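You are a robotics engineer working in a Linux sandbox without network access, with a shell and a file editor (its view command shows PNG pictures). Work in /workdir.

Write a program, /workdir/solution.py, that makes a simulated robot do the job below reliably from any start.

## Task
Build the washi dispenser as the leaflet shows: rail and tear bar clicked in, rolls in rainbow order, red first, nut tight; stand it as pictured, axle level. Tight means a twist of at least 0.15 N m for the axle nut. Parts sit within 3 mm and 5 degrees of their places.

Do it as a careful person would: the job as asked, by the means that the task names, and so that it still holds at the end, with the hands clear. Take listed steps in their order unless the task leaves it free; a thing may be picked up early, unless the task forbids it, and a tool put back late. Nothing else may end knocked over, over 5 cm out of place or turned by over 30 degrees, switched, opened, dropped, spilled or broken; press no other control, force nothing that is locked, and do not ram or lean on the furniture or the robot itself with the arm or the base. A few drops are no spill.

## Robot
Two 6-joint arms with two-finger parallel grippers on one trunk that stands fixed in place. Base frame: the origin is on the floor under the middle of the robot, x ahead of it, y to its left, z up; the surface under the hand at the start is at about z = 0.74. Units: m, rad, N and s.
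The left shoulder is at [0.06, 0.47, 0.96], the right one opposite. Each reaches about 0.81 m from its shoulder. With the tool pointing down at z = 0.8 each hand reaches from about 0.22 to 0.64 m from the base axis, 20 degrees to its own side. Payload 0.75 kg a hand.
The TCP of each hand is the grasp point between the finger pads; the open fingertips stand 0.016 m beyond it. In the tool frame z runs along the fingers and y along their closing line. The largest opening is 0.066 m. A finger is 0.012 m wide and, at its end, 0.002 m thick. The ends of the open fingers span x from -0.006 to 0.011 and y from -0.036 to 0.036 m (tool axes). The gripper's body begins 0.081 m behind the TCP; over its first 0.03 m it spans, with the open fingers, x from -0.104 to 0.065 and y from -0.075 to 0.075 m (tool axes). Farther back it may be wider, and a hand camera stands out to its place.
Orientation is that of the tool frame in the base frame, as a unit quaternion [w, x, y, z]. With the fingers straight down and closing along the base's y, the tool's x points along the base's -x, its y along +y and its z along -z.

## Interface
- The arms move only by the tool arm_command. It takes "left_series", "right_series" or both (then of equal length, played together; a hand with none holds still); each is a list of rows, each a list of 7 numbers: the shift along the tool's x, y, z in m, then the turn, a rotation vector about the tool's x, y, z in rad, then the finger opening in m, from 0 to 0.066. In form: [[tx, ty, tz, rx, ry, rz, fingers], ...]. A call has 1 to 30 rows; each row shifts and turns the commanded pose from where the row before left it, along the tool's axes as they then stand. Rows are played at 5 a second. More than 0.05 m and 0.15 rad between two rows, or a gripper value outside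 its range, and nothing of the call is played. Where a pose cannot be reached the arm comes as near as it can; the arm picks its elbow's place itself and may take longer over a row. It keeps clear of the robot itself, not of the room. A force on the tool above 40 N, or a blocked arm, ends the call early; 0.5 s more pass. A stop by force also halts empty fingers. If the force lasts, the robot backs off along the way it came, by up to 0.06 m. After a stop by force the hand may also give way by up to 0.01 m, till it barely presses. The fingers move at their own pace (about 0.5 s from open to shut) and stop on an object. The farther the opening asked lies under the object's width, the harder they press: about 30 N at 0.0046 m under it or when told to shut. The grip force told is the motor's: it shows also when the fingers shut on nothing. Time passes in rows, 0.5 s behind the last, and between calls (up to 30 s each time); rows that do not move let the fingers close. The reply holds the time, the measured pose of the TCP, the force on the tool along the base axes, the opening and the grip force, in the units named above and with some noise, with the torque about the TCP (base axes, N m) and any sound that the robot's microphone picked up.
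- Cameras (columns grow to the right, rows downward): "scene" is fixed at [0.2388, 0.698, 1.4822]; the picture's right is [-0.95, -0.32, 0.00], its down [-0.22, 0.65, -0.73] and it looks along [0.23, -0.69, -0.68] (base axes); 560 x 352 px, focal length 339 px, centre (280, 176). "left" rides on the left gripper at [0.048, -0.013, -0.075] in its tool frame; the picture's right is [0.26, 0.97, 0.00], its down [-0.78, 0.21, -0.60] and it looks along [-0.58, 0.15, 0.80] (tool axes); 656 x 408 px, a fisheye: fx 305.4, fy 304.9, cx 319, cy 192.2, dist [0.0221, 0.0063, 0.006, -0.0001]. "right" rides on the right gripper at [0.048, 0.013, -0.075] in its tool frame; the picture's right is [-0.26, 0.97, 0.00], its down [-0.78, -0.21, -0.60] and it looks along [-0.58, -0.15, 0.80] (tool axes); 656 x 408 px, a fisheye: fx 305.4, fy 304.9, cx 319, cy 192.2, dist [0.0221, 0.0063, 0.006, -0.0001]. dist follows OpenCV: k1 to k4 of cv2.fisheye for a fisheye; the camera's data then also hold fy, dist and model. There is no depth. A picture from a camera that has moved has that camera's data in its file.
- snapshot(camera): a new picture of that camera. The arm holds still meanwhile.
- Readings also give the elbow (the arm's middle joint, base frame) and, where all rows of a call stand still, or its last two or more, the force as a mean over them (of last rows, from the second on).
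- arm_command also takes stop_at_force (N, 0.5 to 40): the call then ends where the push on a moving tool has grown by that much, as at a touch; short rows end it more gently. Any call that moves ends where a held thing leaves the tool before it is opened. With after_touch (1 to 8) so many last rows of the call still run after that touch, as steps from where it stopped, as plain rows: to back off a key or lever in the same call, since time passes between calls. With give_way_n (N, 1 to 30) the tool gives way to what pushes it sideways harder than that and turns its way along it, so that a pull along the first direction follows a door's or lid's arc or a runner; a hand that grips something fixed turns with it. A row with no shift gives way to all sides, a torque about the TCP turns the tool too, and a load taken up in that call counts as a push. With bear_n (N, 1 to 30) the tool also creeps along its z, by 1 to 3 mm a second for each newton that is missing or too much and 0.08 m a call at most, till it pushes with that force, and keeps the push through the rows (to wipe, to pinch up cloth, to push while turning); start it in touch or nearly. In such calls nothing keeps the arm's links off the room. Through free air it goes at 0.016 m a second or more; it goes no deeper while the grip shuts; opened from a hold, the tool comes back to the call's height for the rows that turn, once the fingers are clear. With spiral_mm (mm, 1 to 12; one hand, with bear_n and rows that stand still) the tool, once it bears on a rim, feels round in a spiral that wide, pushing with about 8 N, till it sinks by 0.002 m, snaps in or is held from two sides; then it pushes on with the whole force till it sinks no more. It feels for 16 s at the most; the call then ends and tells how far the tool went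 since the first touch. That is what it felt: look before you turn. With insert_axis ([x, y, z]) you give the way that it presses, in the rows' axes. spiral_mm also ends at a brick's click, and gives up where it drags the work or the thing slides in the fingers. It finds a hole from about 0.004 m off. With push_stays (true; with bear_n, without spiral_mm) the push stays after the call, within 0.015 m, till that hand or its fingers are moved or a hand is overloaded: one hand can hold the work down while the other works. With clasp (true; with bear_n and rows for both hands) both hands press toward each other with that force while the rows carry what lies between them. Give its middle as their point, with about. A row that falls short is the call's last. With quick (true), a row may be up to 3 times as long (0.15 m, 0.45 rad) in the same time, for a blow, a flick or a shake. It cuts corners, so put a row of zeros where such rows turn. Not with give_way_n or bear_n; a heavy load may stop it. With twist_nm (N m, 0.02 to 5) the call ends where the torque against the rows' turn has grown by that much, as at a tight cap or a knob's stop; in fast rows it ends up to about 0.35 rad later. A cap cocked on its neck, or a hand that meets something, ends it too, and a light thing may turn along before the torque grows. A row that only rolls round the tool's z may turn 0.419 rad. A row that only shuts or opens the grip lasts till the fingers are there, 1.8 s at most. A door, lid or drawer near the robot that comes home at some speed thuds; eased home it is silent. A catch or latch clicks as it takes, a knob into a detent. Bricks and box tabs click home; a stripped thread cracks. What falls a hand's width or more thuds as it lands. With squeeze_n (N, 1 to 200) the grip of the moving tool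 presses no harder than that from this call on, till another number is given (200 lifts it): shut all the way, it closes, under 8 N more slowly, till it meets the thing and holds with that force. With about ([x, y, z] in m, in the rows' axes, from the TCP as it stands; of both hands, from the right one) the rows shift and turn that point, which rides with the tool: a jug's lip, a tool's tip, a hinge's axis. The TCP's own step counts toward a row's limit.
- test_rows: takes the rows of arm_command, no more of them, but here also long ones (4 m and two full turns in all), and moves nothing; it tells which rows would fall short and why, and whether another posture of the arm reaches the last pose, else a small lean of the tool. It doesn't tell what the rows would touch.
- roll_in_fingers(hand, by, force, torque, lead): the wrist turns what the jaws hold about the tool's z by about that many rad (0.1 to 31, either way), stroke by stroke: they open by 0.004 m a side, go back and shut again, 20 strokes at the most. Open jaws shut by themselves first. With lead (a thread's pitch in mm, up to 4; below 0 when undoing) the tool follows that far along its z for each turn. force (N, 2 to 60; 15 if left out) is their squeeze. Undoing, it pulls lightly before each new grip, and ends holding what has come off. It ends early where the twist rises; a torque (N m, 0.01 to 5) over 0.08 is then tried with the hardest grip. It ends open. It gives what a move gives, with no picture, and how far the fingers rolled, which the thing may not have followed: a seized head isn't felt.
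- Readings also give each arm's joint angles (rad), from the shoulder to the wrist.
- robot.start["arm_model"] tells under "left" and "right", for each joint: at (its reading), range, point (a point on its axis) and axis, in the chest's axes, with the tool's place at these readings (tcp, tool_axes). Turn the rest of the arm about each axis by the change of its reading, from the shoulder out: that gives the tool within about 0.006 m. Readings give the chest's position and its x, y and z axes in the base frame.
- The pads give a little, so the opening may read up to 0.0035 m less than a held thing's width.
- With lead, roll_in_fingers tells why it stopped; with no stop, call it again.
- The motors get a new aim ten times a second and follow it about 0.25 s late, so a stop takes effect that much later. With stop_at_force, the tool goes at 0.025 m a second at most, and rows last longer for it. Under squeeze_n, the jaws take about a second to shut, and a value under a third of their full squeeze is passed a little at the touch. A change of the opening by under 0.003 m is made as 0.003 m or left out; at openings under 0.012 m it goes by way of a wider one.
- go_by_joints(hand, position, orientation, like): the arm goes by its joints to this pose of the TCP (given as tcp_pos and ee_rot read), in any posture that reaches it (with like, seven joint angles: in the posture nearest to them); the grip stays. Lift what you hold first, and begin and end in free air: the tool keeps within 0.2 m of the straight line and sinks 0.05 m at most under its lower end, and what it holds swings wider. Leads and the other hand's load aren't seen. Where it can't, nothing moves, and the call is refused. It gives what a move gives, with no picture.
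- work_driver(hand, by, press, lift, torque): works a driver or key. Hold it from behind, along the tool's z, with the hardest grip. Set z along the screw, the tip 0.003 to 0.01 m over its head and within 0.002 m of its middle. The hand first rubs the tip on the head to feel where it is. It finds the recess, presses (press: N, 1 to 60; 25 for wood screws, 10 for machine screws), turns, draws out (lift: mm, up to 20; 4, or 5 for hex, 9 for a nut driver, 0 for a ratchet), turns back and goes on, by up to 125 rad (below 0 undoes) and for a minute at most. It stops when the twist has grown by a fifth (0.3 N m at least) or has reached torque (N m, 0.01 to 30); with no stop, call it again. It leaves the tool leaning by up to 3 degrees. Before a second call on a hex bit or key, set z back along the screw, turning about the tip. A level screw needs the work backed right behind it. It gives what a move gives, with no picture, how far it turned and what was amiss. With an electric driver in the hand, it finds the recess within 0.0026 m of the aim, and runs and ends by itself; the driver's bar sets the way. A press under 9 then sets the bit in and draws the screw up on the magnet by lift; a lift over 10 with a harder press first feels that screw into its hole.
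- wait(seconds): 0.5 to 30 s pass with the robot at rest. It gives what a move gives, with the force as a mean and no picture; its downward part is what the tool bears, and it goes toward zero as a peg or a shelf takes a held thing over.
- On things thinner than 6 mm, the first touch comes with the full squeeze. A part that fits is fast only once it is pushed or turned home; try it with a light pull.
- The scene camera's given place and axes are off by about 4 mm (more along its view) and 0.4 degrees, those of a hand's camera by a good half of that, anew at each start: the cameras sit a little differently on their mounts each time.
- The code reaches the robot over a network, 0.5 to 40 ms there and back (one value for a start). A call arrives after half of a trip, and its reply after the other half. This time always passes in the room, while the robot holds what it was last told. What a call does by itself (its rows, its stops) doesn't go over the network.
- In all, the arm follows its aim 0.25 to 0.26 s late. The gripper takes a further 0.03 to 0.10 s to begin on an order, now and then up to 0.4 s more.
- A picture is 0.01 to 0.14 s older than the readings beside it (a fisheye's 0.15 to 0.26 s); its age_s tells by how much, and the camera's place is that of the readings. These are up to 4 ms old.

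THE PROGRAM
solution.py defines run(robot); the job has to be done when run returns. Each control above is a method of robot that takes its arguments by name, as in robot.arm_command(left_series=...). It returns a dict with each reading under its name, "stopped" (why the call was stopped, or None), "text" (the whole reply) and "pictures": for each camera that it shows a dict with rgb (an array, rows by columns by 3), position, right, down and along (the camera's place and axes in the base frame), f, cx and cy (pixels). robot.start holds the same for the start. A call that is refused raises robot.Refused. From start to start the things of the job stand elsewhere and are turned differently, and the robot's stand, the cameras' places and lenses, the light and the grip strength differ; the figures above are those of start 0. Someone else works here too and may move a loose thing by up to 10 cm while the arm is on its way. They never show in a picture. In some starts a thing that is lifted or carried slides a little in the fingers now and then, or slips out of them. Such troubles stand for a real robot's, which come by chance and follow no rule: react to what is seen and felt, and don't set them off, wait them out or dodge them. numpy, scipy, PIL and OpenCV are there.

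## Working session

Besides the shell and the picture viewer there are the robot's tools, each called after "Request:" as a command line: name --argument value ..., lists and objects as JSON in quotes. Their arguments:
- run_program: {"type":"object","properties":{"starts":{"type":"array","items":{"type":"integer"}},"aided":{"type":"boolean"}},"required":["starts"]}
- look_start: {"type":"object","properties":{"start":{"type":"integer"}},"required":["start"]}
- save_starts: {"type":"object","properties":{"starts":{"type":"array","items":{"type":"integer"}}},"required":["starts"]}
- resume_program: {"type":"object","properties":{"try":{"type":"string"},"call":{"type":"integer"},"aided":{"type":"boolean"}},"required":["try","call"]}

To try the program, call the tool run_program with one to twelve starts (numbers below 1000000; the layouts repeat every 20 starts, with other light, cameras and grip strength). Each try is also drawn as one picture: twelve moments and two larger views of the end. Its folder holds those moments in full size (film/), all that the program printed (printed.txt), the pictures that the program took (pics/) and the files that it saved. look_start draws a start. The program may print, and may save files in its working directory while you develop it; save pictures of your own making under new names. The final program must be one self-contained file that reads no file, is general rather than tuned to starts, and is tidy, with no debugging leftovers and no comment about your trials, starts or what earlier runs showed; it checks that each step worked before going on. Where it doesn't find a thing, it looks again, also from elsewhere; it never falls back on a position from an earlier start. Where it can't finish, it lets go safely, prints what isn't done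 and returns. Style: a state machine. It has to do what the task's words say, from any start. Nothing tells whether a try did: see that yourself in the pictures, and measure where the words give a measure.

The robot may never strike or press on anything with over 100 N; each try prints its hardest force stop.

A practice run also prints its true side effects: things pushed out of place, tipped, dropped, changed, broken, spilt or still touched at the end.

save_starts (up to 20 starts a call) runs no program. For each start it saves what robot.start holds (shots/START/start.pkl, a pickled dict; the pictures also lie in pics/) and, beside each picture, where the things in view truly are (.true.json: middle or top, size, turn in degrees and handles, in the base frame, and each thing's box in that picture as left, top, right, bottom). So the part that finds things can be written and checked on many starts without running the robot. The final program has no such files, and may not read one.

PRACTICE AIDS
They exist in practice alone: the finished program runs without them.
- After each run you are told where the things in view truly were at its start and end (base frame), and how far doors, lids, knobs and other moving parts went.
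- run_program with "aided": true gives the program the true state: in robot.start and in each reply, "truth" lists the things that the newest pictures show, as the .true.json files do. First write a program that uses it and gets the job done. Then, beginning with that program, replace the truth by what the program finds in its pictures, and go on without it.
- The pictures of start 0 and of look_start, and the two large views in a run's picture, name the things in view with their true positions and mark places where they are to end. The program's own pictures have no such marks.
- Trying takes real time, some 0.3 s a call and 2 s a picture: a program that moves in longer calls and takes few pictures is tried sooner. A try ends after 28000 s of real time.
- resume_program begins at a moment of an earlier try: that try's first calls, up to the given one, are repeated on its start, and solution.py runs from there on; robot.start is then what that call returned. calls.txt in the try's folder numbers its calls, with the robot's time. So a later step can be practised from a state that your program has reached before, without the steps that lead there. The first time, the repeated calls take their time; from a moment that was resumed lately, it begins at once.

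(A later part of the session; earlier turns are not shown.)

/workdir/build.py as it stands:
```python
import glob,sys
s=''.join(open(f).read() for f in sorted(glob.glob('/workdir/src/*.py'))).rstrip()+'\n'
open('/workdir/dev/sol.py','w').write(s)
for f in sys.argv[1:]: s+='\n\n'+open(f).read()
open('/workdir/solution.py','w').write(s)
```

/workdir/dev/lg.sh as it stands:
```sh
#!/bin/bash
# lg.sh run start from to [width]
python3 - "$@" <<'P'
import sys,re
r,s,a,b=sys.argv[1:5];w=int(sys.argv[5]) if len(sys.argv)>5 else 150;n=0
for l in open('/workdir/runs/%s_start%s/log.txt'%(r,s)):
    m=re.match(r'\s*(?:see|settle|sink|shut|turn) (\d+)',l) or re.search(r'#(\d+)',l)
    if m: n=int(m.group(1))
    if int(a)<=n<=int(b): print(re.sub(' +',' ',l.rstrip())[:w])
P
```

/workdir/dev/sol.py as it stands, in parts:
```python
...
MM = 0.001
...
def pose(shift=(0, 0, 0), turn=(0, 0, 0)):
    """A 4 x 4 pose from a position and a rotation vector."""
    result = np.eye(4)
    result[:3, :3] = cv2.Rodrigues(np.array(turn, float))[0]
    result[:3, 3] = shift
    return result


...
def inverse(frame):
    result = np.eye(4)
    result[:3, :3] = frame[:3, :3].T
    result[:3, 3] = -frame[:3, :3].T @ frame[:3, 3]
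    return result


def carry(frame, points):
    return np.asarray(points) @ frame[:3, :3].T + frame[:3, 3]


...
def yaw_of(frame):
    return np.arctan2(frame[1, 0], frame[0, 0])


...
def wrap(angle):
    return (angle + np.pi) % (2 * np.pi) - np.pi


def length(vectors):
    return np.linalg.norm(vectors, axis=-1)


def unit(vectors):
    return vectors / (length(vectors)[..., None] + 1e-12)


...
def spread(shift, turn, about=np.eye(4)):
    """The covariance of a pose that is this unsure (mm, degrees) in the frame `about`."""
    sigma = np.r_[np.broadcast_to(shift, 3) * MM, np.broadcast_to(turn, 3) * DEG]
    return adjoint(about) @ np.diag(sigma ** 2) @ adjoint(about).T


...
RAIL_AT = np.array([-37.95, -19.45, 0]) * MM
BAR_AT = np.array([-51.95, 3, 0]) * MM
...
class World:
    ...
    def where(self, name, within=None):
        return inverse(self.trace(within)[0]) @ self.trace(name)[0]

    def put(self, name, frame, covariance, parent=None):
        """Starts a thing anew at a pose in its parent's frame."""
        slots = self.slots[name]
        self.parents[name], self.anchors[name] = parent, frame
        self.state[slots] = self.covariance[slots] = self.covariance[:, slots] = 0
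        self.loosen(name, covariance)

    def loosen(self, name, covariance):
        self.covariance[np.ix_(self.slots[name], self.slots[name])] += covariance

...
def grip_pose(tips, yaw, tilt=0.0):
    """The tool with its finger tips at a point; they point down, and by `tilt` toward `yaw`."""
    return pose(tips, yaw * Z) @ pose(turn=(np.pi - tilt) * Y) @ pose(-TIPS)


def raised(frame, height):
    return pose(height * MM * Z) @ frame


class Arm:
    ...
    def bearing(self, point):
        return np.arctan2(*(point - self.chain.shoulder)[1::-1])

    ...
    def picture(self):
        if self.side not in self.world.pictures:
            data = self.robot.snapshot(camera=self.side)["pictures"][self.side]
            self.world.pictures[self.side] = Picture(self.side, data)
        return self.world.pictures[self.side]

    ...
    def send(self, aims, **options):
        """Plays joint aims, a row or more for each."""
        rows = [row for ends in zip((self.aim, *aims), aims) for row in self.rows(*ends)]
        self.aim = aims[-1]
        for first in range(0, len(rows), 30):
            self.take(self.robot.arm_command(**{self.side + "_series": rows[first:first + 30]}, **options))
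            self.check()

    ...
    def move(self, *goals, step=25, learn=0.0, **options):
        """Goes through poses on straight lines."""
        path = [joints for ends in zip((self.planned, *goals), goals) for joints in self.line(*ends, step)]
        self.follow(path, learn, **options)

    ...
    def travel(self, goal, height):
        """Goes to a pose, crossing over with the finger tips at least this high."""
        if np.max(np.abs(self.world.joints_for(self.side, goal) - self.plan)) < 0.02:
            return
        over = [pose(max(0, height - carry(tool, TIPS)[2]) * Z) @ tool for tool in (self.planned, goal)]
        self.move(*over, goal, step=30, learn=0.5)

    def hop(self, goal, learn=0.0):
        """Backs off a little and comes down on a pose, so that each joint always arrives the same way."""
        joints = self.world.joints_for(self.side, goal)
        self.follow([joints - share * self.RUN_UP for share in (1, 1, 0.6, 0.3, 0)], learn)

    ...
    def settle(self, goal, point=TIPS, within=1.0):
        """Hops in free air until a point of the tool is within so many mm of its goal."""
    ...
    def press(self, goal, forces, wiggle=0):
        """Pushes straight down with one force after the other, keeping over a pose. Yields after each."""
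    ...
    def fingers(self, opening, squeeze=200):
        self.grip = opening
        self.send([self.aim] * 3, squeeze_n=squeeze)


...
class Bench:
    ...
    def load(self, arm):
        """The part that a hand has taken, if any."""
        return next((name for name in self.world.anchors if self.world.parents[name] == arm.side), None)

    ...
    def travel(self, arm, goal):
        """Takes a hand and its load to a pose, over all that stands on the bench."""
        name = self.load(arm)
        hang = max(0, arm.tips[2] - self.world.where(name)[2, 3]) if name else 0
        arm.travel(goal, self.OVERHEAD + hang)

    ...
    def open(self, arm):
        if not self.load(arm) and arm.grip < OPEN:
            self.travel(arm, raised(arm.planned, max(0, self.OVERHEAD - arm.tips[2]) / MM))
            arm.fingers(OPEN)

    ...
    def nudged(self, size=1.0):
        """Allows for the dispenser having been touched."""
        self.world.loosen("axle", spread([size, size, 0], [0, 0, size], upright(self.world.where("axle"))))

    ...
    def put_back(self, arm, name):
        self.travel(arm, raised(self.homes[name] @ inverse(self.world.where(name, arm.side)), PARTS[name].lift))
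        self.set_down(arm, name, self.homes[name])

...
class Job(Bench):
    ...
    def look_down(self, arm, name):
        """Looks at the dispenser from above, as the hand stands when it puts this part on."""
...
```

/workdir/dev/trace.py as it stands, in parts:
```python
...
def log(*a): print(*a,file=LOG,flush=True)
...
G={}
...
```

```bash
cd /workdir; dev/lg.sh 041 10 108 156 190; dev/lg.sh 041 18 370 425 190 | grep -v settle; dev/lg.sh 041 18 482 535 190 | grep -v settle
```

```text
 settle 110 r [1. 2.7 5.2] -> [-0.4 -1. -1.4] 1
 see 111 l axle True 144/0.94/0.7 g0 [326.5 -27.2 739.7][ -0. -0.1 -58.1] [0.315, -0.018] yaw -58.0 tilt 0 z [0.74, 0.861]
 see 112 r axle True 88/0.96/0.8 g0 [326.7 -27.4 739.7][ -0. -0.1 -58. ] [0.315, -0.018] yaw -58.0 tilt 0 z [0.74, 0.861]
 see 112 l foot rail True 62/0.52/0.8 g1 r [ 3.7 -0.2 91.3][162.6 -75.9 0.4]
 see 112 r foot rail True 76/0.86/1.4 g0 r [ 4.1 -1.5 91. ][-162.4 77.2 1. ]
 sink 117 r [-0.6 -0.6 -7.8] 5 [-1.1, -4.4, 5.7]
STATE #126 CHECK ['foot rail'] clock 164 real 256 cpu 9
 see 129 l axle True 152/0.90/0.9 g0 [326.4 -27.3 739.7][ -0. -0.1 -57.4] [0.314, -0.018] yaw -58.0 tilt 0 z [0.74, 0.861]
 see 130 r axle True 153/0.87/1.3 g0 [326. -26.8 739.7][ -0. -0.1 -57.5] [0.314, -0.018] yaw -58.0 tilt 0 z [0.74, 0.861]
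 see 130 l foot rail True 81/0.59/1.4 g0 a [-38. -19.2 2.5][ 0.3 -3.4 -0. ] [0.289, -0.008] yaw -123.0 tilt 0 z [0.743, 0.851]
 see 130 r foot rail True 79/0.78/2.9 g0 a [-37.7 -19.3 0.4][ 0.1 -0.2 0. ] [0.289, -0.008] yaw -123.0 tilt 0 z [0.743, 0.851]
STATE #130 CLICK ['foot rail'] clock 167 real 262 cpu 9
 settle 134 r [ 0.3 -2.6 5.6] -> [ 0.2 -0.1 0.3] 2
 sink 137 r [-0.5 0.3 2.2] 3 [1.4, 2.7, 8.5]
 #140 TEXT ['heard: snap']
STATE #142 CHECK ['foot rail'] clock 187 real 283 cpu 10
 see 146 l axle True 150/0.88/0.5 g0 [325.9 -26.9 739.7][ -0. -0.1 -57.3] [0.314, -0.018] yaw -58.0 tilt 0 z [0.74, 0.861]
 see 147 r axle True 156/0.90/1.4 g0 [325.1 -26.7 739.7][ -0. -0.1 -57.4] [0.314, -0.018] yaw -58.0 tilt 0 z [0.74, 0.861]
 see 147 l foot rail True 79/0.58/1.4 g1 a [-38. -19.3 0.8][ 0.4 -2.8 -0. ] [0.288, -0.008] yaw -123.0 tilt 0 z [0.742, 0.85]
 see 147 r foot rail True 77/0.77/1.5 g0 a [-37.8 -19.3 -1.1][ 0.2 -0.1 -0. ] [0.288, -0.008] yaw -123.0 tilt 0 z [0.742, 0.85]
SETBACK #147 the foot rail is not in its place [] @ on_check
STATE #147 RECOVER ['foot rail'] clock 195 real 292 cpu 10
STATE #152 PLACE_BASE ['foot rail'] clock 203 real 299 cpu 10
STATE #152 FETCH ['foot rail'] clock 203 real 299 cpu 10
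 see 154 r foot rail False 67/0.23/0.7 g0 [ 475.7 -208.6 746. ][ -1.9 0.8 -90.7] [0.288, -0.008] yaw -123.0 tilt 0 z [0.742, 0.85]
 see 156 r foot rail False 68/0.11/0.6 g0 [ 475.7 -208.6 746. ][ -1.9 0.8 -90.7] [0.288, -0.008] yaw -123.0 tilt 0 z [0.742, 0.85]
 turn 371 (0.09, 208, 8) False by 207 40.5 [-0.04, -0.01, 0.09] [7.2, 10.1, -1.2] [0.383, -0.02] yaw -30.0 tilt 1 z [0.854, 0.865]
 see 374 r end plate True 69/0.85/1.0 g0 a [ 0. 0.8 105.2][1.6 0.2 0.2] [0.371, -0.008] yaw -52.0 tilt 1 z [0.844, 0.854]
 see 374 r nut True 58/0.74/0.9 g0 a [ 0.3 -0.3 114. ][-2.4 -1.8 -0. ] [0.383, -0.02] yaw -30.0 tilt 1 z [0.853, 0.865]
 shut 376 r 22.6 32.8
 #377 TEXT ['stopped in row 19 (right hand): the torque grew by the amount asked']
 turn 378 (0.09, 208, 8) True by 131 40.5 [0.06, -0.16, -0.2] [-3.2, -4.3, -2.0] [0.384, -0.019] yaw -166.0 tilt 2 z [0.853, 0.865]
 see 380 r end plate True 69/0.81/1.6 g0 a [ 0. 0.9 104.9][ 1.6 -0.9 0.1] [0.373, -0.007] yaw -52.0 tilt 2 z [0.842, 0.854]
 see 380 r nut True 58/0.73/1.5 g0 a [ 0.2 -0.3 113.7][-2.4 -1.9 -0. ] [0.384, -0.018] yaw -166.0 tilt 2 z [0.853, 0.865]
 shut 382 r 22.8 32.9
 #383 TEXT ['stopped in row 7 (right hand): the torque grew by the amount asked']
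 turn 384 (0.09, 208, 8) True by 37 40.3 [-0.07, -0.12, -0.25] [2.9, 5.2, 0.6] [0.384, -0.018] yaw 166.0 tilt 1 z [0.851, 0.863]
 see 386 r end plate True 74/0.81/1.8 g0 a [ 0.1 1. 104.1][ 1.7 -1. 0.2] [0.372, -0.007] yaw -52.0 tilt 1 z [0.841, 0.853]
 see 386 r nut True 56/0.72/1.1 g0 a [ 0.2 -0.4 112.8][-2.5 -1.9 -0. ] [0.384, -0.018] yaw 166.0 tilt 1 z [0.851, 0.863]
 shut 389 r 22.6 33.0
 #390 TEXT ['stopped in row 3 (right hand): the torque grew by the amount asked']
 turn 391 (0.09, 208, 8) True by 8 40.3 [-0.01, -0.16, -0.24] [0.0, 0.3, -0.9] [0.384, -0.018] yaw 166.0 tilt 1 z [0.85, 0.862]
 see 393 r end plate True 67/0.85/2.6 g0 a [ 0.1 1. 102.9][ 1.7 -0.5 0.2] [0.372, -0.006] yaw -52.0 tilt 1 z [0.841, 0.851]
 see 393 r nut True 58/0.69/1.0 g0 a [ 0.3 -0.4 111.8][-2.7 -2. -0. ] [0.384, -0.018] yaw 166.0 tilt 1 z [0.85, 0.862]
 shut 395 r 22.6 32.9
 #396 TEXT ['stopped in row 4 (right hand): the torque grew by the amount asked']
 turn 397 (0.09, 208, 8) True by 25 40.3 [0.01, -0.12, -0.28] [-1.6, -2.3, -2.0] [0.383, -0.018] yaw 148.0 tilt 1 z [0.85, 0.862]
 see 399 r end plate True 71/0.80/1.5 g0 a [ 0.1 1. 102.2][ 1.7 -0.2 0.2] [0.372, -0.006] yaw -52.0 tilt 1 z [0.841, 0.851]
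 see 399 r nut True 58/0.84/1.0 g0 a [ 0.3 -0.4 111.1][-2.7 -1.9 -0. ] [0.383, -0.018] yaw 148.0 tilt 1 z [0.85, 0.862]
 shut 401 r 22.4 33.0
 #402 TEXT ['stopped in row 3 (right hand): the torque grew by the amount asked']
 turn 403 (0.09, 208, 8) True by 12 40.3 [0.01, -0.1, -0.23] [-1.6, -0.7, -0.1] [0.384, -0.017] yaw 133.0 tilt 1 z [0.85, 0.862]
 see 405 r end plate True 69/0.77/0.3 g0 a [ 0.1 1. 102.3][ 1.7 -0.4 0.2] [0.372, -0.006] yaw -52.0 tilt 1 z [0.841, 0.851]
 see 405 r nut True 58/0.77/0.8 g0 a [ 0.3 -0.4 111.2][-2.8 -1.9 -0.1] [0.384, -0.017] yaw 133.0 tilt 1 z [0.85, 0.862]
 shut 407 r 22.8 33.4
 #408 TEXT ['stopped in row 3 (right hand): the torque grew by the amount asked']
 turn 409 (0.09, 208, 8) True by 19 40.5 [0.06, -0.09, -0.17] [-3.2, -1.9, -1.4] [0.384, -0.017] yaw 127.0 tilt 1 z [0.85, 0.861]
 see 411 r end plate True 69/0.82/0.7 g0 a [ 0.1 0.9 101.9][ 1.7 -0. 0.2] [0.372, -0.006] yaw -52.0 tilt 1 z [0.841, 0.851]
 see 411 r nut True 58/0.77/0.6 g0 a [ 0.4 -0.4 110.7][-2.8 -1.9 -0.1] [0.384, -0.017] yaw 127.0 tilt 1 z [0.85, 0.861]
 shut 413 r 22.8 32.8
 #414 TEXT ['stopped in row 2 (right hand): the torque grew by the amount asked']
 turn 415 (0.09, 208, 8) True by 3 39.7 [-0.07, 0.01, -0.35] [3.4, 5.3, 2.8] [0.384, -0.017] yaw 132.0 tilt 1 z [0.85, 0.861]
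 see 417 r end plate True 72/0.82/0.7 g0 a [ 0.1 0.9 101.7][ 1.6 -0. 0.2] [0.372, -0.006] yaw -52.0 tilt 1 z [0.841, 0.851]
 see 417 r nut True 58/0.74/0.4 g0 a [ 0.4 -0.4 110.5][-2.9 -1.8 -0.1] [0.384, -0.017] yaw 132.0 tilt 1 z [0.85, 0.861]
 shut 420 r 22.8 33.1
 #421 TEXT ['stopped in row 3 (right hand): the torque grew by the amount asked']
 turn 422 (0.09, 208, 8) True by 13 40.3 [0.02, -0.11, -0.31] [-2.3, -3.4, -1.0] [0.384, -0.017] yaw 130.0 tilt 1 z [0.85, 0.861]
SETBACK #422 the nut does not get down to the end plate [] @ on_run_down
STATE #422 RECOVER [] clock 705 real 1152 cpu 24
 turn 482 (0.3, 48, 4) False by 47 40.5 [0.03, -0.02, 0.29] [-7.0, -9.9, -1.7] [0.384, -0.015] yaw 102.0 tilt 0 z [0.85, 0.861]
STATE #482 RECLICK [] clock 801 real 1319 cpu 25
EXP 483 RECLICK F [1.0, 0.9, 0.7] ([0.74, 0.861], 0.801, 0) ([0.841, 0.85], 0.845, 0) ([0.742, 0.85], 0.796, 0) ([0.742, 0.85], 0.796, 0)
 see 491 l axle True 180/0.83/0.8 g0 [388.2 -17.3 740.3][ 0.1 -0. -54.1] [0.373, -0.004] yaw -55.0 tilt 0 z [0.74, 0.861]
 see 492 r axle True 64/0.94/1.2 g0 [388. -17.4 740.3][ 0.1 -0. -54.4] [0.373, -0.004] yaw -55.0 tilt 0 z [0.74, 0.861]
 sink 499 r [-0. 0.2 -0.3] 3 [1.0, 1.3, 8.1]
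 see 513 l axle True 180/0.85/0.7 g0 [387.9 -17.4 740.2][ 0.1 -0. -54.5] [0.373, -0.004] yaw -55.0 tilt 0 z [0.74, 0.861]
 see 514 r axle True 67/0.93/1.0 g0 [387.8 -17.6 740.2][ 0.1 -0. -54.8] [0.373, -0.004] yaw -55.0 tilt 0 z [0.74, 0.861]
 sink 521 r [ 0.6 -1.2 -0.1] 3 [-4.8, -9.0, 7.1]
STATE #531 MAKE_ROOM [] clock 870 real 1426 cpu 27
EXP 532 MAKE_ROOM F [3.1, 3.7, 7.2] ([0.74, 0.862], 0.801, 1) ([0.84, 0.851], 0.846, 1) ([0.742, 0.85], 0.796, 1) ([0.742, 0.85], 0.796, 1)
END #532 [] setbacks 1 clock 870 real 1427
 final axle [0.373, -0.003] yaw -55.0 tilt 1 z [0.74, 0.862]
 final foot rail [0.347, 0.006] yaw -103.0 tilt 1 z [0.742, 0.85]
 final tear bar [0.357, 0.03] yaw -53.0 tilt 1 z [0.742, 0.85]
 final red [0.56, 0.285] yaw 88.0 tilt 0 z [0.746, 0.761]
 final orange [0.428, 0.281] yaw 92.0 tilt 0 z [0.746, 0.761]
 final yellow [0.489, 0.289] yaw 98.0 tilt 0 z [0.746, 0.761]
 final green [0.496, 0.378] yaw 147.0 tilt 0 z [0.746, 0.761]
 final blue [0.579, 0.345] yaw 94.0 tilt 0 z [0.746, 0.761]
 final purple [0.466, 0.208] yaw 5.0 tilt 0 z [0.746, 0.761]
 final end plate [0.373, -0.002] yaw -53.0 tilt 1 z [0.84, 0.851]
 final nut [0.384, -0.013] yaw 102.0 tilt 1 z [0.85, 0.862]
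 final dispenser None
```

```bash
cd /workdir; dev/lg.sh 041 18 280 371 190 | grep -v -E "settle.* r |shut.* r |r nut"; grep -E "^(29[0-9]|30[0-2]) l" runs/041_start18/motion.txt | cut -c1-170
```

```text
 #280 TEXT ['heard: pop']
 see 285 l axle True 180/0.85/0.4 g0 [383.7 -25.3 740.2][ 0.1 -0. -52.7] [0.369, -0.012] yaw -52.0 tilt 0 z [0.74, 0.861]
 see 286 r axle True 64/0.94/0.7 g0 [384.2 -25.4 740.2][ 0.1 -0. -52.5] [0.369, -0.012] yaw -52.0 tilt 0 z [0.74, 0.861]
 see 286 r end plate True 115/0.72/1.3 g0 a [ 0.2 -0.3 103.1][ 2.3 -6.8 -0.2] [0.368, -0.012] yaw -53.0 tilt 7 z [0.834, 0.856]
 settle 291 l [-0.2 3.2 -7.6] -> [ 0.4 -0.1 -2.4] 2
 settle 293 l [ 0.8 -0.1 4.9] -> [ 0.4 0.9 -0.4] 1
 shut 294 l 54.7 32.8
STATE #298 RUN_DOWN [] clock 410 real 598 cpu 18
 see 299 r end plate True 72/0.89/3.3 g0 a [ -0. 0.4 103.1][ 0.9 -0.4 0.1] [0.371, -0.01] yaw -52.0 tilt 2 z [0.841, 0.854]
 turn 306 (0.09, 208, 8) False by 207 40.5 [0.05, -0.07, 0.13] [5.4, 7.7, -2.9] [0.383, -0.021] yaw 30.0 tilt 0 z [0.855, 0.866]
 see 309 r end plate True 71/0.80/2.7 g0 a [ 0.1 0.5 104.7][ 1.1 -0.2 0.1] [0.371, -0.009] yaw -52.0 tilt 2 z [0.843, 0.856]
 turn 313 (0.09, 208, 8) False by 207 40.5 [-0.07, 0.03, 0.08] [6.3, 10.2, -0.6] [0.384, -0.021] yaw -178.0 tilt 0 z [0.855, 0.866]
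 see 316 r end plate True 69/0.75/1.2 g0 a [ 0.2 0.6 105.4][ 1.4 -0.1 0.1] [0.372, -0.009] yaw -52.0 tilt 2 z [0.844, 0.856]
 turn 321 (0.09, 208, 8) False by 207 39.5 [0.05, 0.02, 0.08] [5.0, 6.1, -1.9] [0.384, -0.02] yaw -26.0 tilt 0 z [0.854, 0.866]
 see 324 r end plate True 64/0.82/0.5 g0 a [ 0. 0.6 105.6][1.5 0.1 0.1] [0.372, -0.009] yaw -52.0 tilt 2 z [0.844, 0.855]
 turn 328 (0.09, 208, 8) False by 207 39.7 [0.05, -0.07, 0.09] [4.7, 6.8, -1.8] [0.383, -0.021] yaw 128.0 tilt 1 z [0.854, 0.866]
 see 331 r end plate True 66/0.76/0.5 g0 a [ 0.1 0.6 105.6][1.7 0. 0.1] [0.371, -0.009] yaw -52.0 tilt 2 z [0.844, 0.855]
 turn 335 (0.09, 208, 8) False by 207 39.7 [0.04, -0.07, 0.11] [3.2, 5.6, -3.3] [0.383, -0.021] yaw -79.0 tilt 1 z [0.854, 0.866]
 see 338 r end plate True 66/0.81/0.4 g0 a [ -0.1 0.6 105.8][1.8 0.1 0.1] [0.371, -0.009] yaw -52.0 tilt 2 z [0.844, 0.855]
 turn 342 (0.09, 208, 8) False by 207 39.7 [0.03, -0.08, 0.08] [6.7, 7.9, -3.9] [0.382, -0.022] yaw 75.0 tilt 2 z [0.855, 0.867]
 see 345 r end plate True 65/0.80/0.8 g0 a [ -0.1 0.6 105.7][1.8 0.7 0.1] [0.37, -0.01] yaw -52.0 tilt 2 z [0.844, 0.856]
 turn 349 (0.09, 208, 8) False by 207 40.5 [-0.04, 0.0, 0.08] [6.8, 9.8, -1.3] [0.383, -0.02] yaw -128.0 tilt 2 z [0.854, 0.866]
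 see 352 r end plate True 71/0.84/0.5 g0 a [ -0.1 0.6 105.4][1.7 0.8 0.1] [0.371, -0.009] yaw -52.0 tilt 2 z [0.843, 0.855]
 turn 357 (0.09, 208, 8) False by 208 40.5 [0.03, 0.01, 0.13] [8.7, 10.9, -1.3] [0.383, -0.02] yaw 26.0 tilt 2 z [0.853, 0.866]
 see 360 r end plate True 68/0.85/0.6 g0 a [ -0.1 0.6 105.2][1.8 1. 0.1] [0.371, -0.009] yaw -52.0 tilt 2 z [0.843, 0.855]
 turn 364 (0.09, 208, 8) False by 207 40.3 [0.15, -0.11, 0.11] [2.7, 2.8, -3.6] [0.382, -0.02] yaw 178.0 tilt 2 z [0.854, 0.866]
 see 367 r end plate True 69/0.84/0.3 g0 a [ -0.1 0.7 105.1][1.7 1.1 0.2] [0.371, -0.009] yaw -52.0 tilt 2 z [0.844, 0.855]
 turn 371 (0.09, 208, 8) False by 207 40.5 [-0.04, -0.01, 0.09] [7.2, 10.1, -1.2] [0.383, -0.02] yaw -30.0 tilt 1 z [0.854, 0.865]
290 l 0.8 q [-1.01, 0.75, 2.01, -0.22, -1.24, 0.14] err [-4 13  4 -1 -3  3] bias [ -2 -10  -4  -1  -5   2] miss [-2.9  0.9 -8.2]
291 l 0.55 q [-1.01, 0.75, 2.01, -0.22, -1.24, 0.14] err [ 1  5 -3  0  3  3] bias [  1 -20  -7   0  -2   0] miss [ 0.4 -0.1 -2.4]
292 l 0.0 q [-1.01, 0.81, 1.99, -0.22, -1.28, 0.14] err [ 2  1 -2  1  1 -5] bias [  1 -23  -5   0  -4  -1] miss [ 0.8 -0.1 -0.1]
293 l 0.8 q [-1.01, 0.82, 1.98, -0.22, -1.29, 0.14] err [ 1 -3  3 -1  5  0] bias [  1 -23  -5   0  -4  -1] miss [ 0.4  0.9 -0.4]
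295 l 0.0 q [-1.01, 0.75, 2.01, -0.22, -1.14, 0.14] err [ 1 -5  1 -1 -1  0] bias [  0 -21  -8   0  -7  -1] miss [ 0.7 -0.1  3. ]
```

```bash
cd /workdir; grep -E "^(31[3-9]) l" runs/041_start7/motion.txt | cut -c1-170;  grep -E "^(29[3-6]|31[0-2]) l" runs/041_start1/motion.txt | cut -c1-170; ls runs/041_start7/film; python3 - <<'E'
import pickle
s=pickle.load(open('/workdir/shots/7/start.pkl','rb'))
print(s['arm_model']['left']); print(s['chest position'])
E
```

```text
313 l 0.5 q [-1.19, 0.69, 2.15, -0.21, -1.38, 0.1] err [  4  26  -7 -22   8  14] bias [  5   5  -9 -22  -1  17] miss [  5.9   4.  -14. ]
314 l 0.8 q [-1.19, 0.71, 2.14, -0.21, -1.4, 0.1] err [ 1 14 -1 -9  0 13] bias [  3  -8  -6 -11  -5  10] miss [ 1.7  2.1 -7.2]
315 l 0.55 q [-1.19, 0.71, 2.14, -0.21, -1.4, 0.1] err [-2 -4  7 -5  6 -1] bias [  2 -19  -5  -4  -5   0] miss [-0.6  1.4 -1. ]
316 l 0.30000000000000004 q [-1.19, 0.71, 2.14, -0.21, -1.4, 0.1] err [ 5  1  2  4 -2 -1] bias [  3 -16  -8  -1  -8   1] miss [ 1.2  1.3 -0.9]
317 l 0.3 q [-1.19, 0.71, 2.14, -0.21, -1.4, 0.1] err [ 3  2 -2  2  0 -3] bias [  2 -17  -9  -2  -7   1] miss [ 1.   0.  -0.5]
318 l 0.0 q [-1.19, 0.75, 2.13, -0.21, -1.42, 0.09] err [0 0 0 0 0 0] bias [  1 -17  -8  -3  -8   2] miss [0. 0. 0.]
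293 l 0.8 q [-1.15, 0.73, 2.07, -0.36, -1.34, 0.05] err [ 1 19 -3 -8  0  1] bias [ 1 -6 -7 -8 -3  6] miss [ 1.2  2.  -9.7]
294 l 0.55 q [-1.15, 0.73, 2.07, -0.36, -1.34, 0.05] err [ 1 -1  2  0  5  3] bias [  1 -21  -5  -2  -3   6] miss [ 0.4  0.6 -1. ]
295 l 0.0 q [-1.15, 0.79, 2.04, -0.36, -1.38, 0.04] err [ 2 -1 -1  2  2  3] bias [  0 -20  -6  -2  -6   4] miss [ 0.7 -0.1  0.6]
296 l 0.8 q [-1.15, 0.79, 2.04, -0.36, -1.37, 0.04] err [0 0 0 0 0 0] bias [  0 -20  -6  -2  -6   4] miss [0. 0. 0.]
310 l 0.8 q [-1.15, 0.73, 2.07, -0.36, -1.34, 0.05] err [-2  0  0  1 -1  3] bias [  0 -20  -6   0  -7   3] miss [-1.  -0.5  0.2]
311 l 0.0 q [-1.15, 0.79, 2.04, -0.36, -1.38, 0.04] err [ 2  0 -2 -5 -5  5] bias [  2 -20  -6   0  -7   1] miss [1.9 0.7 1.4]
312 l 0.8 q [-1.15, 0.8, 2.03, -0.36, -1.38, 0.04] err [0 0 0 0 0 0] bias [  2 -20  -6   0  -7   1] miss [0. 0. 0.]
00_0s.png
01_23s.png
02_50s.png
03_76s.png
04_106s.png
05_136s.png
06_182s.png
07_227s.png
08_283s.png
09_353s.png
10_437s.png
11_516s.png
{'at': [0.72187, 0.18919, 0.0, 1.47428, -0.00035, 1.49959, 0.71873], 'range': [[-3.05433, 3.05433], [-1.81514, 1.22173], [0.0, 0.0], [0.03491, 3.10669], [-3.05433, 3.05433], [-1.8326, 2.19911], [-3.05433, 3.05433]], 'point': [[0.06, 0.47, -0.048], [0.06, 0.47, 0.0], [0.06, 0.47, 0.0], [0.1463, 0.3941, 0.2834], [0.2957, 0.2625, 0.2649], [0.3705, 0.1967, 0.2557], [0.3688, 0.1982, 0.1509]], 'axis': [[0.0, 0.0, -1.0], [0.6608, 0.7506, 0.0], [0.0, 0.0, 0.0], [0.6608, 0.7506, 0.0], [-0.7473, 0.658, 0.0926], [0.6608, 0.7506, 0.0003], [0.0159, -0.0144, 0.9998]], 'slides': [False, False, False, False, False, False, False], 'tcp': [0.3673, 0.1996, 0.056], 'tool_axes': [[-0.9999, 0.0023, 0.0152], [0.0025, 0.9999, 0.0144], [-0.0151, 0.0144, -0.9998]]}
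[0.0001, -0.0001, 0.96]
```

View /workdir/runs/041_start7/film.png

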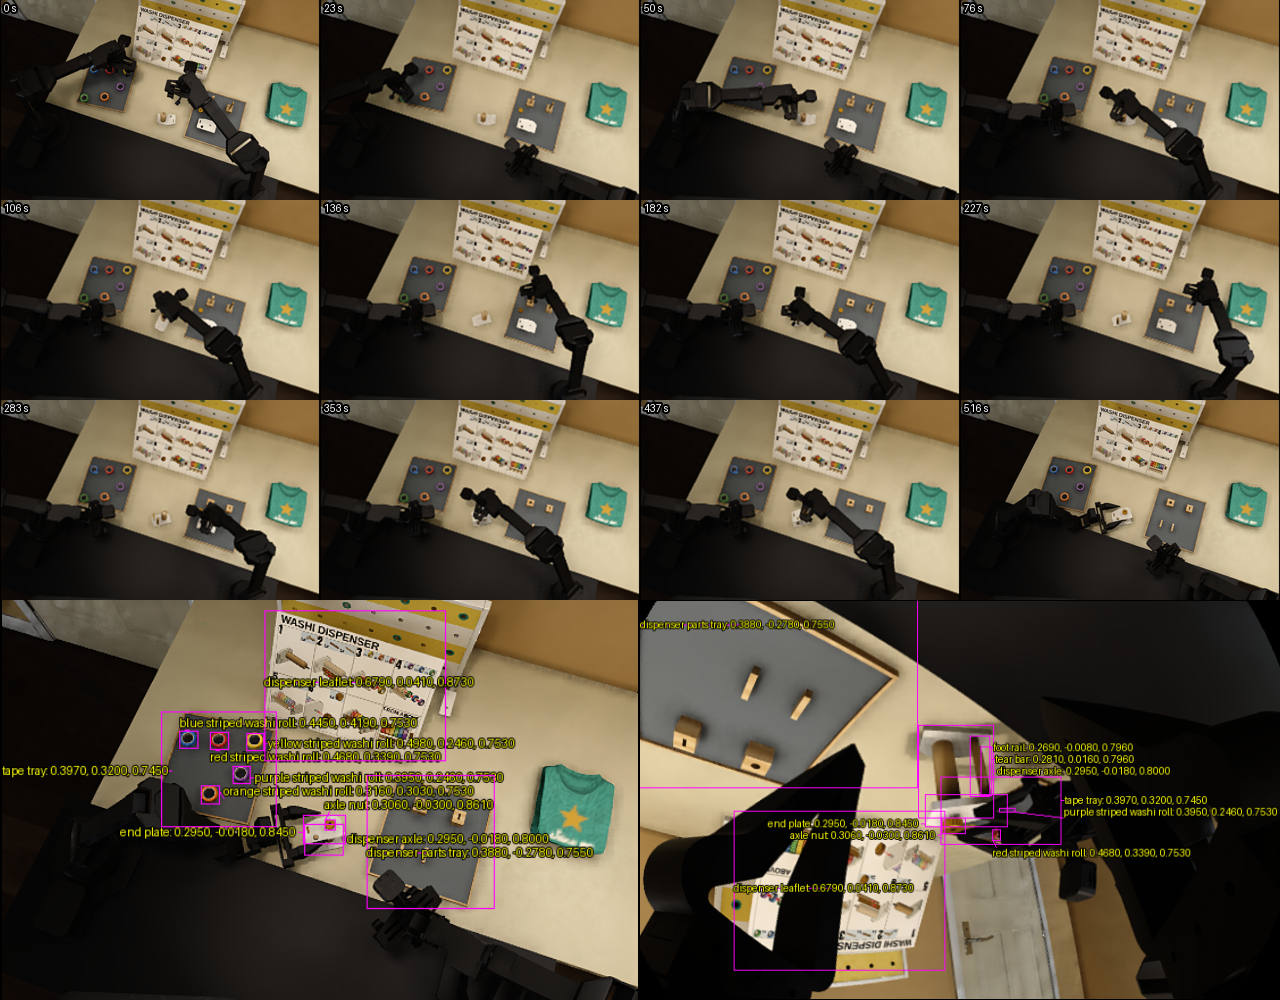

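```bash
cd /workdir; cat > dev/opt.py <<'E'
MOST=4
def state(tag):
    s=G['spy'];o=s.last
    log('EXP',s.n,tag,'%.1f'%(o['right_gripper_width']/MM),o['right_grip_force'],*[(s.raw[k]['foot_top_z'],s.raw[k]['centre'][2],s.raw[k]['tilt']) for k in('end plate','foot rail','tear bar')])
def STOP(job):
    w,arm=job.world,job.right
    if job.todo[:1]==['red']: job.todo=['end plate','nut']
    def peek(tag):
        job.left.picture();state(tag)
    if job.todo[0]!='nut': return False
    pops=0
    def look(n):
        job.nudged(3)
        for _ in range(2):
            try: return job.look_down(arm,n)
            except Setback: pass
    for x,y in((-12,-25),(-40,14))*4:
        look('nut');w.loosen('end plate',spread([0,0,1],[2,2,0]));job.look(arm,'end plate')
        A=w.where('end plate');g=grip_pose(carry(A,[x*MM,y*MM,.009]),yaw_of(A)+np.pi)
        job.travel(arm,raised(g,20));arm.fingers(.003);arm.settle(raised(g,6),within=2);arm.hop(g)
        list(arm.press(g,(3,8,14,20,26)))
        peek('pushed %s %s'%(x,y));list(arm.press(g,(5,0)));arm.move(raised(g,30));peek('off')
    look('end plate')
    A=w.where('axle');g=grip_pose(carry(A,[-.016,-.003,.094]),yaw_of(A)+np.pi)
    job.travel(arm,raised(g,40));arm.settle(raised(g,28));arm.move(raised(g,5),step=6);arm.settle(g);arm.fingers(0)
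    arm.move(raised(g,40),step=2);peek('lifted')
    w.put('end plate',inverse(g)@A@pose(.101*Z),spread(1,2),'right');job.put_back(arm,'end plate')
    look('tear bar');peek('bare')
    A=w.where('axle');d=BAR_AT+[-.002,.008,0]-RAIL_AT;mid=RAIL_AT+unit(d)*(length(d)-.006)/2
    yaw=yaw_of(A)+np.arctan2(d[1],d[0])+np.pi/2
    yaw=min((yaw,yaw+np.pi),key=lambda y:abs(wrap(y-arm.bearing(A[:3,3]))))
    g=grip_pose(carry(A,mid+.098*Z),yaw)
    job.travel(arm,raised(g,30));arm.fingers(.056);arm.settle(raised(g,20));arm.settle(g)
    for f in (3,6,10):
        arm.fingers(0,f);arm.send([arm.aim]*5);peek('squeeze %d'%f)
    arm.fingers(.056)
    return True
E
python3 build.py dev/trace.py dev/opt.py
```

```text
(no output)
```

Request:
run_program --starts '[1,18]' --aided true

```text
start 1: the program ran to its end; ended at 559 s after 426 calls; force stops 0; side effects: none; picture: runs/042_start1/film.png
truly, at the start (base frame, m): dispenser axle middle [0.398, -0.081, 0.8], turned 158.0 degrees; red striped washi roll middle [0.455, 0.24, 0.753], turned -1.0 degrees; orange striped washi roll middle [0.524, 0.243, 0.753], turned 100.0 degrees; yellow striped washi roll middle [0.503, 0.128, 0.753], turned 162.0 degrees; green striped washi roll middle [0.317, 0.327, 0.753], turned 37.0 degrees; blue striped washi roll middle [0.416, 0.32, 0.753], turned 56.0 degrees; purple striped washi roll middle [0.348, 0.14, 0.753], turned 91.0 degrees; end plate middle [0.387, -0.279, 0.762], turned -94.0 degrees; tear bar middle [0.501, -0.371, 0.8], turned -94.0 degrees; foot rail middle [0.508, -0.273, 0.8], turned -94.0 degrees; axle nut middle [0.465, -0.281, 0.751], turned -101.0 degrees; dispenser parts tray middle [0.435, -0.318, 0.755], turned -94.0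 degrees; tape tray middle [0.422, 0.227, 0.745], turned -92.0 degrees; dispenser leaflet middle [0.72, -0.076, 0.873], turned -91.0 degrees
truly, at the end (base frame, m): dispenser axle middle [0.325, -0.015, 0.8], turned -61.0 degrees; red striped washi roll middle [0.455, 0.24, 0.753], turned -1.0 degrees; orange striped washi roll middle [0.524, 0.243, 0.753], turned 100.0 degrees; yellow striped washi roll middle [0.503, 0.128, 0.753], turned 162.0 degrees; green striped washi roll middle [0.317, 0.327, 0.753], turned 37.0 degrees; blue striped washi roll middle [0.416, 0.32, 0.753], turned 56.0 degrees; purple striped washi roll middle [0.348, 0.14, 0.753], turned 91.0 degrees; end plate middle [0.383, -0.277, 0.762], turned -94.0 degrees; tear bar middle [0.311, 0.013, 0.797], turned -61.0 degrees; foot rail middle [0.299, -0.004, 0.796], turned -124.0 degrees; axle nut middle [0.465, -0.28, 0.751], turned -102.0 degrees; tape tray middle [0.422, 0.227, 0.745], turned -92.0 degrees; dispenser parts tray middle [0.434, -0.317, 0.755], turned -94.0 degrees; dispenser leaflet middle [0.72, -0.076, 0.873], turned -91.0 degrees
halt

start 18: the program ran to its end; ended at 558 s after 418 calls; force stops 0; side effects: none; picture: runs/042_start18/film.png
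truly, at the start (base frame, m): dispenser axle middle [0.533, -0.029, 0.8], turned -131.0 degrees; red striped washi roll middle [0.56, 0.285, 0.753], turned 88.0 degrees; orange striped washi roll middle [0.428, 0.281, 0.753], turned 92.0 degrees; yellow striped washi roll middle [0.489, 0.289, 0.753], turned 98.0 degrees; green striped washi roll middle [0.496, 0.378, 0.753], turned 147.0 degrees; blue striped washi roll middle [0.579, 0.345, 0.753], turned 94.0 degrees; purple striped washi roll middle [0.466, 0.208, 0.753], turned 5.0 degrees; end plate middle [0.428, -0.261, 0.762], turned -82.0 degrees; tear bar middle [0.558, -0.329, 0.8], turned -82.0 degrees; foot rail middle [0.545, -0.231, 0.8], turned -82.0 degrees; axle nut middle [0.523, -0.392, 0.751], turned -131.0 degrees; tape tray middle [0.478, 0.283, 0.745], turned -88.0 degrees; dispenser parts tray middle [0.482, -0.29, 0.755], turned -82.0 degrees
truly, at the end (base frame, m): dispenser axle middle [0.372, -0.01, 0.8], turned -58.0 degrees; red striped washi roll middle [0.56, 0.285, 0.753], turned 88.0 degrees; orange striped washi roll middle [0.428, 0.281, 0.753], turned 92.0 degrees; yellow striped washi roll middle [0.489, 0.289, 0.753], turned 98.0 degrees; green striped washi roll middle [0.496, 0.378, 0.753], turned 147.0 degrees; blue striped washi roll middle [0.579, 0.345, 0.753], turned 94.0 degrees; purple striped washi roll middle [0.466, 0.208, 0.753], turned 5.0 degrees; end plate middle [0.423, -0.261, 0.762], turned -83.0 degrees; tear bar middle [0.356, 0.018, 0.797], turned -60.0 degrees; foot rail middle [0.346, 0.0, 0.796], turned -106.0 degrees; axle nut middle [0.523, -0.392, 0.751], turned -131.0 degrees; tape tray middle [0.478, 0.283, 0.745], turned -88.0 degrees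; dispenser parts tray middle [0.482, -0.29, 0.755], turned -82.0 degrees; dispenser leaflet middle [0.807, -0.003, 0.873], turned -100.0 degrees
halt
```

```bash
cd /workdir; for s in 1 18; do echo == $s; grep -E "EXP|TEXT|SETB|Trace" runs/042_start$s/log.txt | cut -c1-200 | head -40; done
```

```text
== 1
   #141 TEXT ['heard: snap']
   #187 TEXT ['heard: snap']
EXP 248 pushed -12 -25 3.9 0.5 ([0.832, 0.859], 0.845, 11) ([0.742, 0.85], 0.796, 0) ([0.742, 0.85], 0.796, 0)
EXP 252 off 3.6 0.0 ([0.833, 0.858], 0.846, 9) ([0.742, 0.85], 0.796, 0) ([0.742, 0.85], 0.796, 0)
   #264 TEXT ['heard: pop']
EXP 267 pushed -40 14 3.3 0.1 ([0.826, 0.864], 0.845, 16) ([0.742, 0.85], 0.796, 0) ([0.742, 0.85], 0.796, 1)
EXP 271 off 3.3 0.0 ([0.834, 0.856], 0.845, 7) ([0.742, 0.85], 0.796, 0) ([0.742, 0.85], 0.796, 0)
EXP 286 pushed -12 -25 3.3 0.0 ([0.832, 0.859], 0.846, 12) ([0.742, 0.85], 0.796, 0) ([0.742, 0.85], 0.796, 1)
EXP 290 off 3.6 0.0 ([0.835, 0.855], 0.845, 6) ([0.742, 0.85], 0.796, 0) ([0.742, 0.85], 0.796, 0)
EXP 306 pushed -40 14 1.8 0.1 ([0.826, 0.864], 0.845, 16) ([0.742, 0.85], 0.796, 0) ([0.742, 0.85], 0.796, 1)
EXP 310 off 2.1 0.0 ([0.834, 0.856], 0.845, 7) ([0.742, 0.85], 0.796, 0) ([0.742, 0.85], 0.796, 0)
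EXP 325 pushed -12 -25 2.4 0.0 ([0.832, 0.859], 0.846, 12) ([0.742, 0.85], 0.796, 0) ([0.742, 0.85], 0.796, 1)
EXP 329 off 2.7 0.0 ([0.835, 0.855], 0.845, 6) ([0.742, 0.85], 0.796, 0) ([0.742, 0.85], 0.796, 0)
EXP 344 pushed -40 14 3.6 0.7 ([0.827, 0.863], 0.845, 15) ([0.742, 0.85], 0.796, 1) ([0.742, 0.85], 0.796, 1)
EXP 348 off 3.3 0.0 ([0.834, 0.856], 0.845, 8) ([0.742, 0.85], 0.796, 0) ([0.742, 0.85], 0.796, 0)
EXP 363 pushed -12 -25 3.3 0.0 ([0.832, 0.86], 0.846, 12) ([0.742, 0.85], 0.796, 0) ([0.742, 0.85], 0.796, 1)
EXP 367 off 3.6 0.0 ([0.834, 0.856], 0.845, 7) ([0.742, 0.85], 0.796, 0) ([0.742, 0.85], 0.796, 0)
EXP 382 pushed -40 14 3.3 1.8 ([0.826, 0.863], 0.845, 15) ([0.742, 0.85], 0.796, 1) ([0.742, 0.85], 0.796, 1)
EXP 386 off 2.7 0.1 ([0.834, 0.856], 0.845, 7) ([0.742, 0.85], 0.796, 0) ([0.742, 0.85], 0.796, 0)
EXP 399 lifted 54.9 22.8 ([0.875, 0.897], 0.886, 7) ([0.742, 0.85], 0.796, 0) ([0.742, 0.85], 0.796, 0)
EXP 411 bare 66.0 0.0 ([0.758, 0.767], 0.762, 0) ([0.742, 0.85], 0.796, 0) ([0.742, 0.85], 0.796, 0)
EXP 419 squeeze 3 27.9 3.3 ([0.758, 0.767], 0.762, 0) ([0.742, 0.85], 0.796, 0) ([0.742, 0.851], 0.797, 8)
EXP 422 squeeze 6 27.6 6.4 ([0.758, 0.767], 0.762, 0) ([0.742, 0.85], 0.796, 0) ([0.742, 0.851], 0.797, 8)
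EXP 425 squeeze 10 27.3 8.9 ([0.758, 0.767], 0.762, 0) ([0.742, 0.85], 0.796, 0) ([0.742, 0.851], 0.797, 8)
== 18
   #106 TEXT ['heard: snap']
   #170 TEXT ['heard: snap']
   #232 TEXT ['heard: pop']
EXP 234 pushed -12 -25 2.5 0.0 ([0.834, 0.859], 0.846, 12) ([0.742, 0.85], 0.796, 0) ([0.742, 0.85], 0.796, 0)
EXP 238 off 2.7 0.0 ([0.834, 0.856], 0.845, 7) ([0.742, 0.85], 0.796, 0) ([0.742, 0.85], 0.796, 0)
EXP 253 pushed -40 14 3.4 0.0 ([0.827, 0.864], 0.845, 15) ([0.742, 0.85], 0.796, 0) ([0.742, 0.85], 0.796, 1)
EXP 257 off 3.8 0.0 ([0.834, 0.856], 0.845, 7) ([0.742, 0.85], 0.796, 0) ([0.742, 0.85], 0.796, 0)
EXP 271 pushed -12 -25 3.2 0.1 ([0.833, 0.859], 0.846, 12) ([0.742, 0.85], 0.796, 0) ([0.742, 0.85], 0.796, 1)
EXP 275 off 3.2 0.1 ([0.834, 0.856], 0.845, 7) ([0.742, 0.85], 0.796, 0) ([0.742, 0.85], 0.796, 0)
EXP 292 pushed -40 14 3.6 1.3 ([0.827, 0.863], 0.845, 14) ([0.742, 0.85], 0.796, 1) ([0.742, 0.85], 0.796, 1)
EXP 296 off 3.2 0.0 ([0.834, 0.856], 0.845, 8) ([0.742, 0.85], 0.796, 0) ([0.742, 0.85], 0.796, 0)
EXP 310 pushed -12 -25 3.0 0.1 ([0.831, 0.86], 0.846, 12) ([0.742, 0.85], 0.796, 0) ([0.742, 0.85], 0.796, 1)
EXP 314 off 3.8 0.0 ([0.834, 0.856], 0.845, 7) ([0.742, 0.85], 0.796, 0) ([0.742, 0.85], 0.796, 0)
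EXP 330 pushed -40 14 2.9 0.8 ([0.827, 0.863], 0.845, 15) ([0.742, 0.85], 0.796, 1) ([0.742, 0.85], 0.796, 1)
EXP 334 off 2.5 0.0 ([0.834, 0.856], 0.845, 7) ([0.742, 0.85], 0.796, 0) ([0.742, 0.85], 0.796, 0)
EXP 348 pushed -12 -25 3.6 0.0 ([0.832, 0.859], 0.846, 12) ([0.742, 0.85], 0.796, 0) ([0.742, 0.85], 0.796, 1)
EXP 352 off 4.0 0.1 ([0.834, 0.856], 0.845, 7) ([0.742, 0.85], 0.796, 0) ([0.742, 0.85], 0.796, 0)
EXP 367 pushed -40 14 2.9 0.0 ([0.827, 0.864], 0.845, 15) ([0.742, 0.85], 0.796, 0) ([0.742, 0.85], 0.796, 1)
EXP 371 off 3.0 0.0 ([0.834, 0.856], 0.845, 7) ([0.742, 0.85], 0.796, 0) ([0.742, 0.85], 0.796, 0)
EXP 387 lifted 54.7 33.1 ([0.874, 0.897], 0.886, 7) ([0.742, 0.85], 0.796, 0) ([0.742, 0.85], 0.796, 0)
EXP 399 bare 65.7 0.0 ([0.758, 0.767], 0.762, 0) ([0.742, 0.85], 0.796, 0) ([0.742, 0.85], 0.796, 0)
EXP 411 squeeze 3 28.7 3.4 ([0.758, 0.767], 0.762, 0) ([0.742, 0.85], 0.796, 0) ([0.742, 0.851], 0.797, 7)
EXP 414 squeeze 6 28.7 3.6 ([0.758, 0.767], 0.762, 0) ([0.742, 0.85], 0.796, 0) ([0.742, 0.851], 0.797, 7)
EXP 417 squeeze 10 28.3 8.1 ([0.758, 0.767], 0.762, 0) ([0.742, 0.85], 0.796, 0) ([0.742, 0.851], 0.797, 7)
```

```bash
cd /workdir; for d in runs/035_*; do echo -n "$d: "; awk '/^STATE/{s=$3} s~/TIGHT/ && / end plate /{for(i=1;i<=NF;i++) if($i=="tilt") printf "%s/%s ", $(i+1), substr($(i+3),5,2)}' $d/log.txt | cut -c1-100; echo; done | grep -v '^$'; sed -n 1,200p runs/035_start4/motion.txt | tail -0; grep -E "^(44[0-5]) l" runs/035_start4/motion.txt | cut -c1-170;  grep -E "^(50[2-9]) r" runs/035_start4/motion.txt | cut -c1-170
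```

```text
runs/035_start1: 7/34 7/34 7/34 7/33 8/33 8/33 6/34 5/36 4/37 2/39 1/4, 1/41 1/41 1/41 0/41 0/41 0/41 0/41 0/41 1/4, 
runs/035_start10: 5/36 5/36 5/36 5/36 5/36 5/35 6/35 5/36 3/37 2/39 1/4, 0/41 0/41 0/41 0/41 0/41 0/41 0/41 0/41 0/41 
runs/035_start12: 6/35 6/35 7/34 7/34 7/34 7/34 6/34 5/36 4/37 2/39 1/4, 1/41 1/4, 1/41 1/41 1/41 
runs/035_start14: 7/34 7/33 8/33 8/33 8/33 8/33 7/34 5/36 4/37 2/39 1/4, 0/41 0/41 0/41 
runs/035_start15: 7/34 7/34 7/34 7/34 7/34 7/34 6/35 5/36 4/37 2/39 1/4, 10/38 0/41 0/41 0/41 0/41 0/41 0/41 
runs/035_start17: 6/36 6/35 6/35 6/35 6/35 6/35 6/35 5/36 4/37 2/39 1/4, 0/41 0/41 0/41 
runs/035_start18: 6/35 6/35 6/35 7/35 7/35 7/35 6/35 5/36 4/37 2/38 1/4, 0/41 0/41 0/41 
runs/035_start19: 5/36 5/36 5/36 5/36 5/36 6/35 6/35 5/36 4/37 2/39 1/4, 0/41 0/41 0/41 
runs/035_start4: 6/35 6/35 6/35 6/35 6/34 7/34 6/34 5/36 4/37 2/39 1/4, 1/41 0/41 0/41 0/41 0/41 
runs/035_start6: 7/34 7/34 7/34 7/34 7/34 7/34 6/35 5/36 4/37 2/39 1/4, 0/41 0/41 0/41 
runs/035_start7: 6/35 6/35 6/35 6/35 6/35 7/35 6/35 5/36 4/37 2/39 1/4, 0/41 0/41 0/41 0/41 0/41 0/41 0/41 0/41 0/41 
runs/035_start9: 7/34 7/34 7/34 7/34 7/34 7/34 6/35 5/36 4/37 2/38 1/4, 0/41 1/41 1/41 
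440 l 0.30000000000000004 q [-0.96, 0.7, 1.96, -0.11, -0.95, 0.07] err [ 3  1  1  3 -2 -4] bias [  2 -22  -7  -4  -6   0] miss [ 0.6  0.9 -0.4]
441 l 0.0 q [-0.96, 0.75, 1.94, -0.11, -0.99, 0.07] err [ 3 -4 -2 -3 -2  2] bias [  1 -23  -7  -5  -5   1] miss [2.4 0.5 3.5]
442 l 0.8 q [-0.96, 0.77, 1.94, -0.11, -1.0, 0.07] err [ 1  1  0  0  2 -3] bias [  1 -23  -7  -5  -5   1] miss [ 0.4  0.6 -1.3]
503 r 0.0 q [0.92, 0.86, 0.83, 0.01, 1.45, -0.73] err [-1  0 -5 -4  9  7] bias [  4   0 -20   1  16  13] miss [ 0.5 -1.3  1.9]
505 r 0.8 q [0.92, 0.86, 0.83, 0.01, 1.45, -0.73] err [ 0  1  0 -5 -1 -3] bias [  4   0 -20   1  16  13] miss [ 1.  -0.6 -0.2]
507 r 0.0 q [0.91, 0.83, 0.9, 0.01, 1.42, 2.9] err [ 6 -2  6  0 -3  7] bias [  4   0 -20   5  17  15] miss [-2.8  1.4 -0.5]
```

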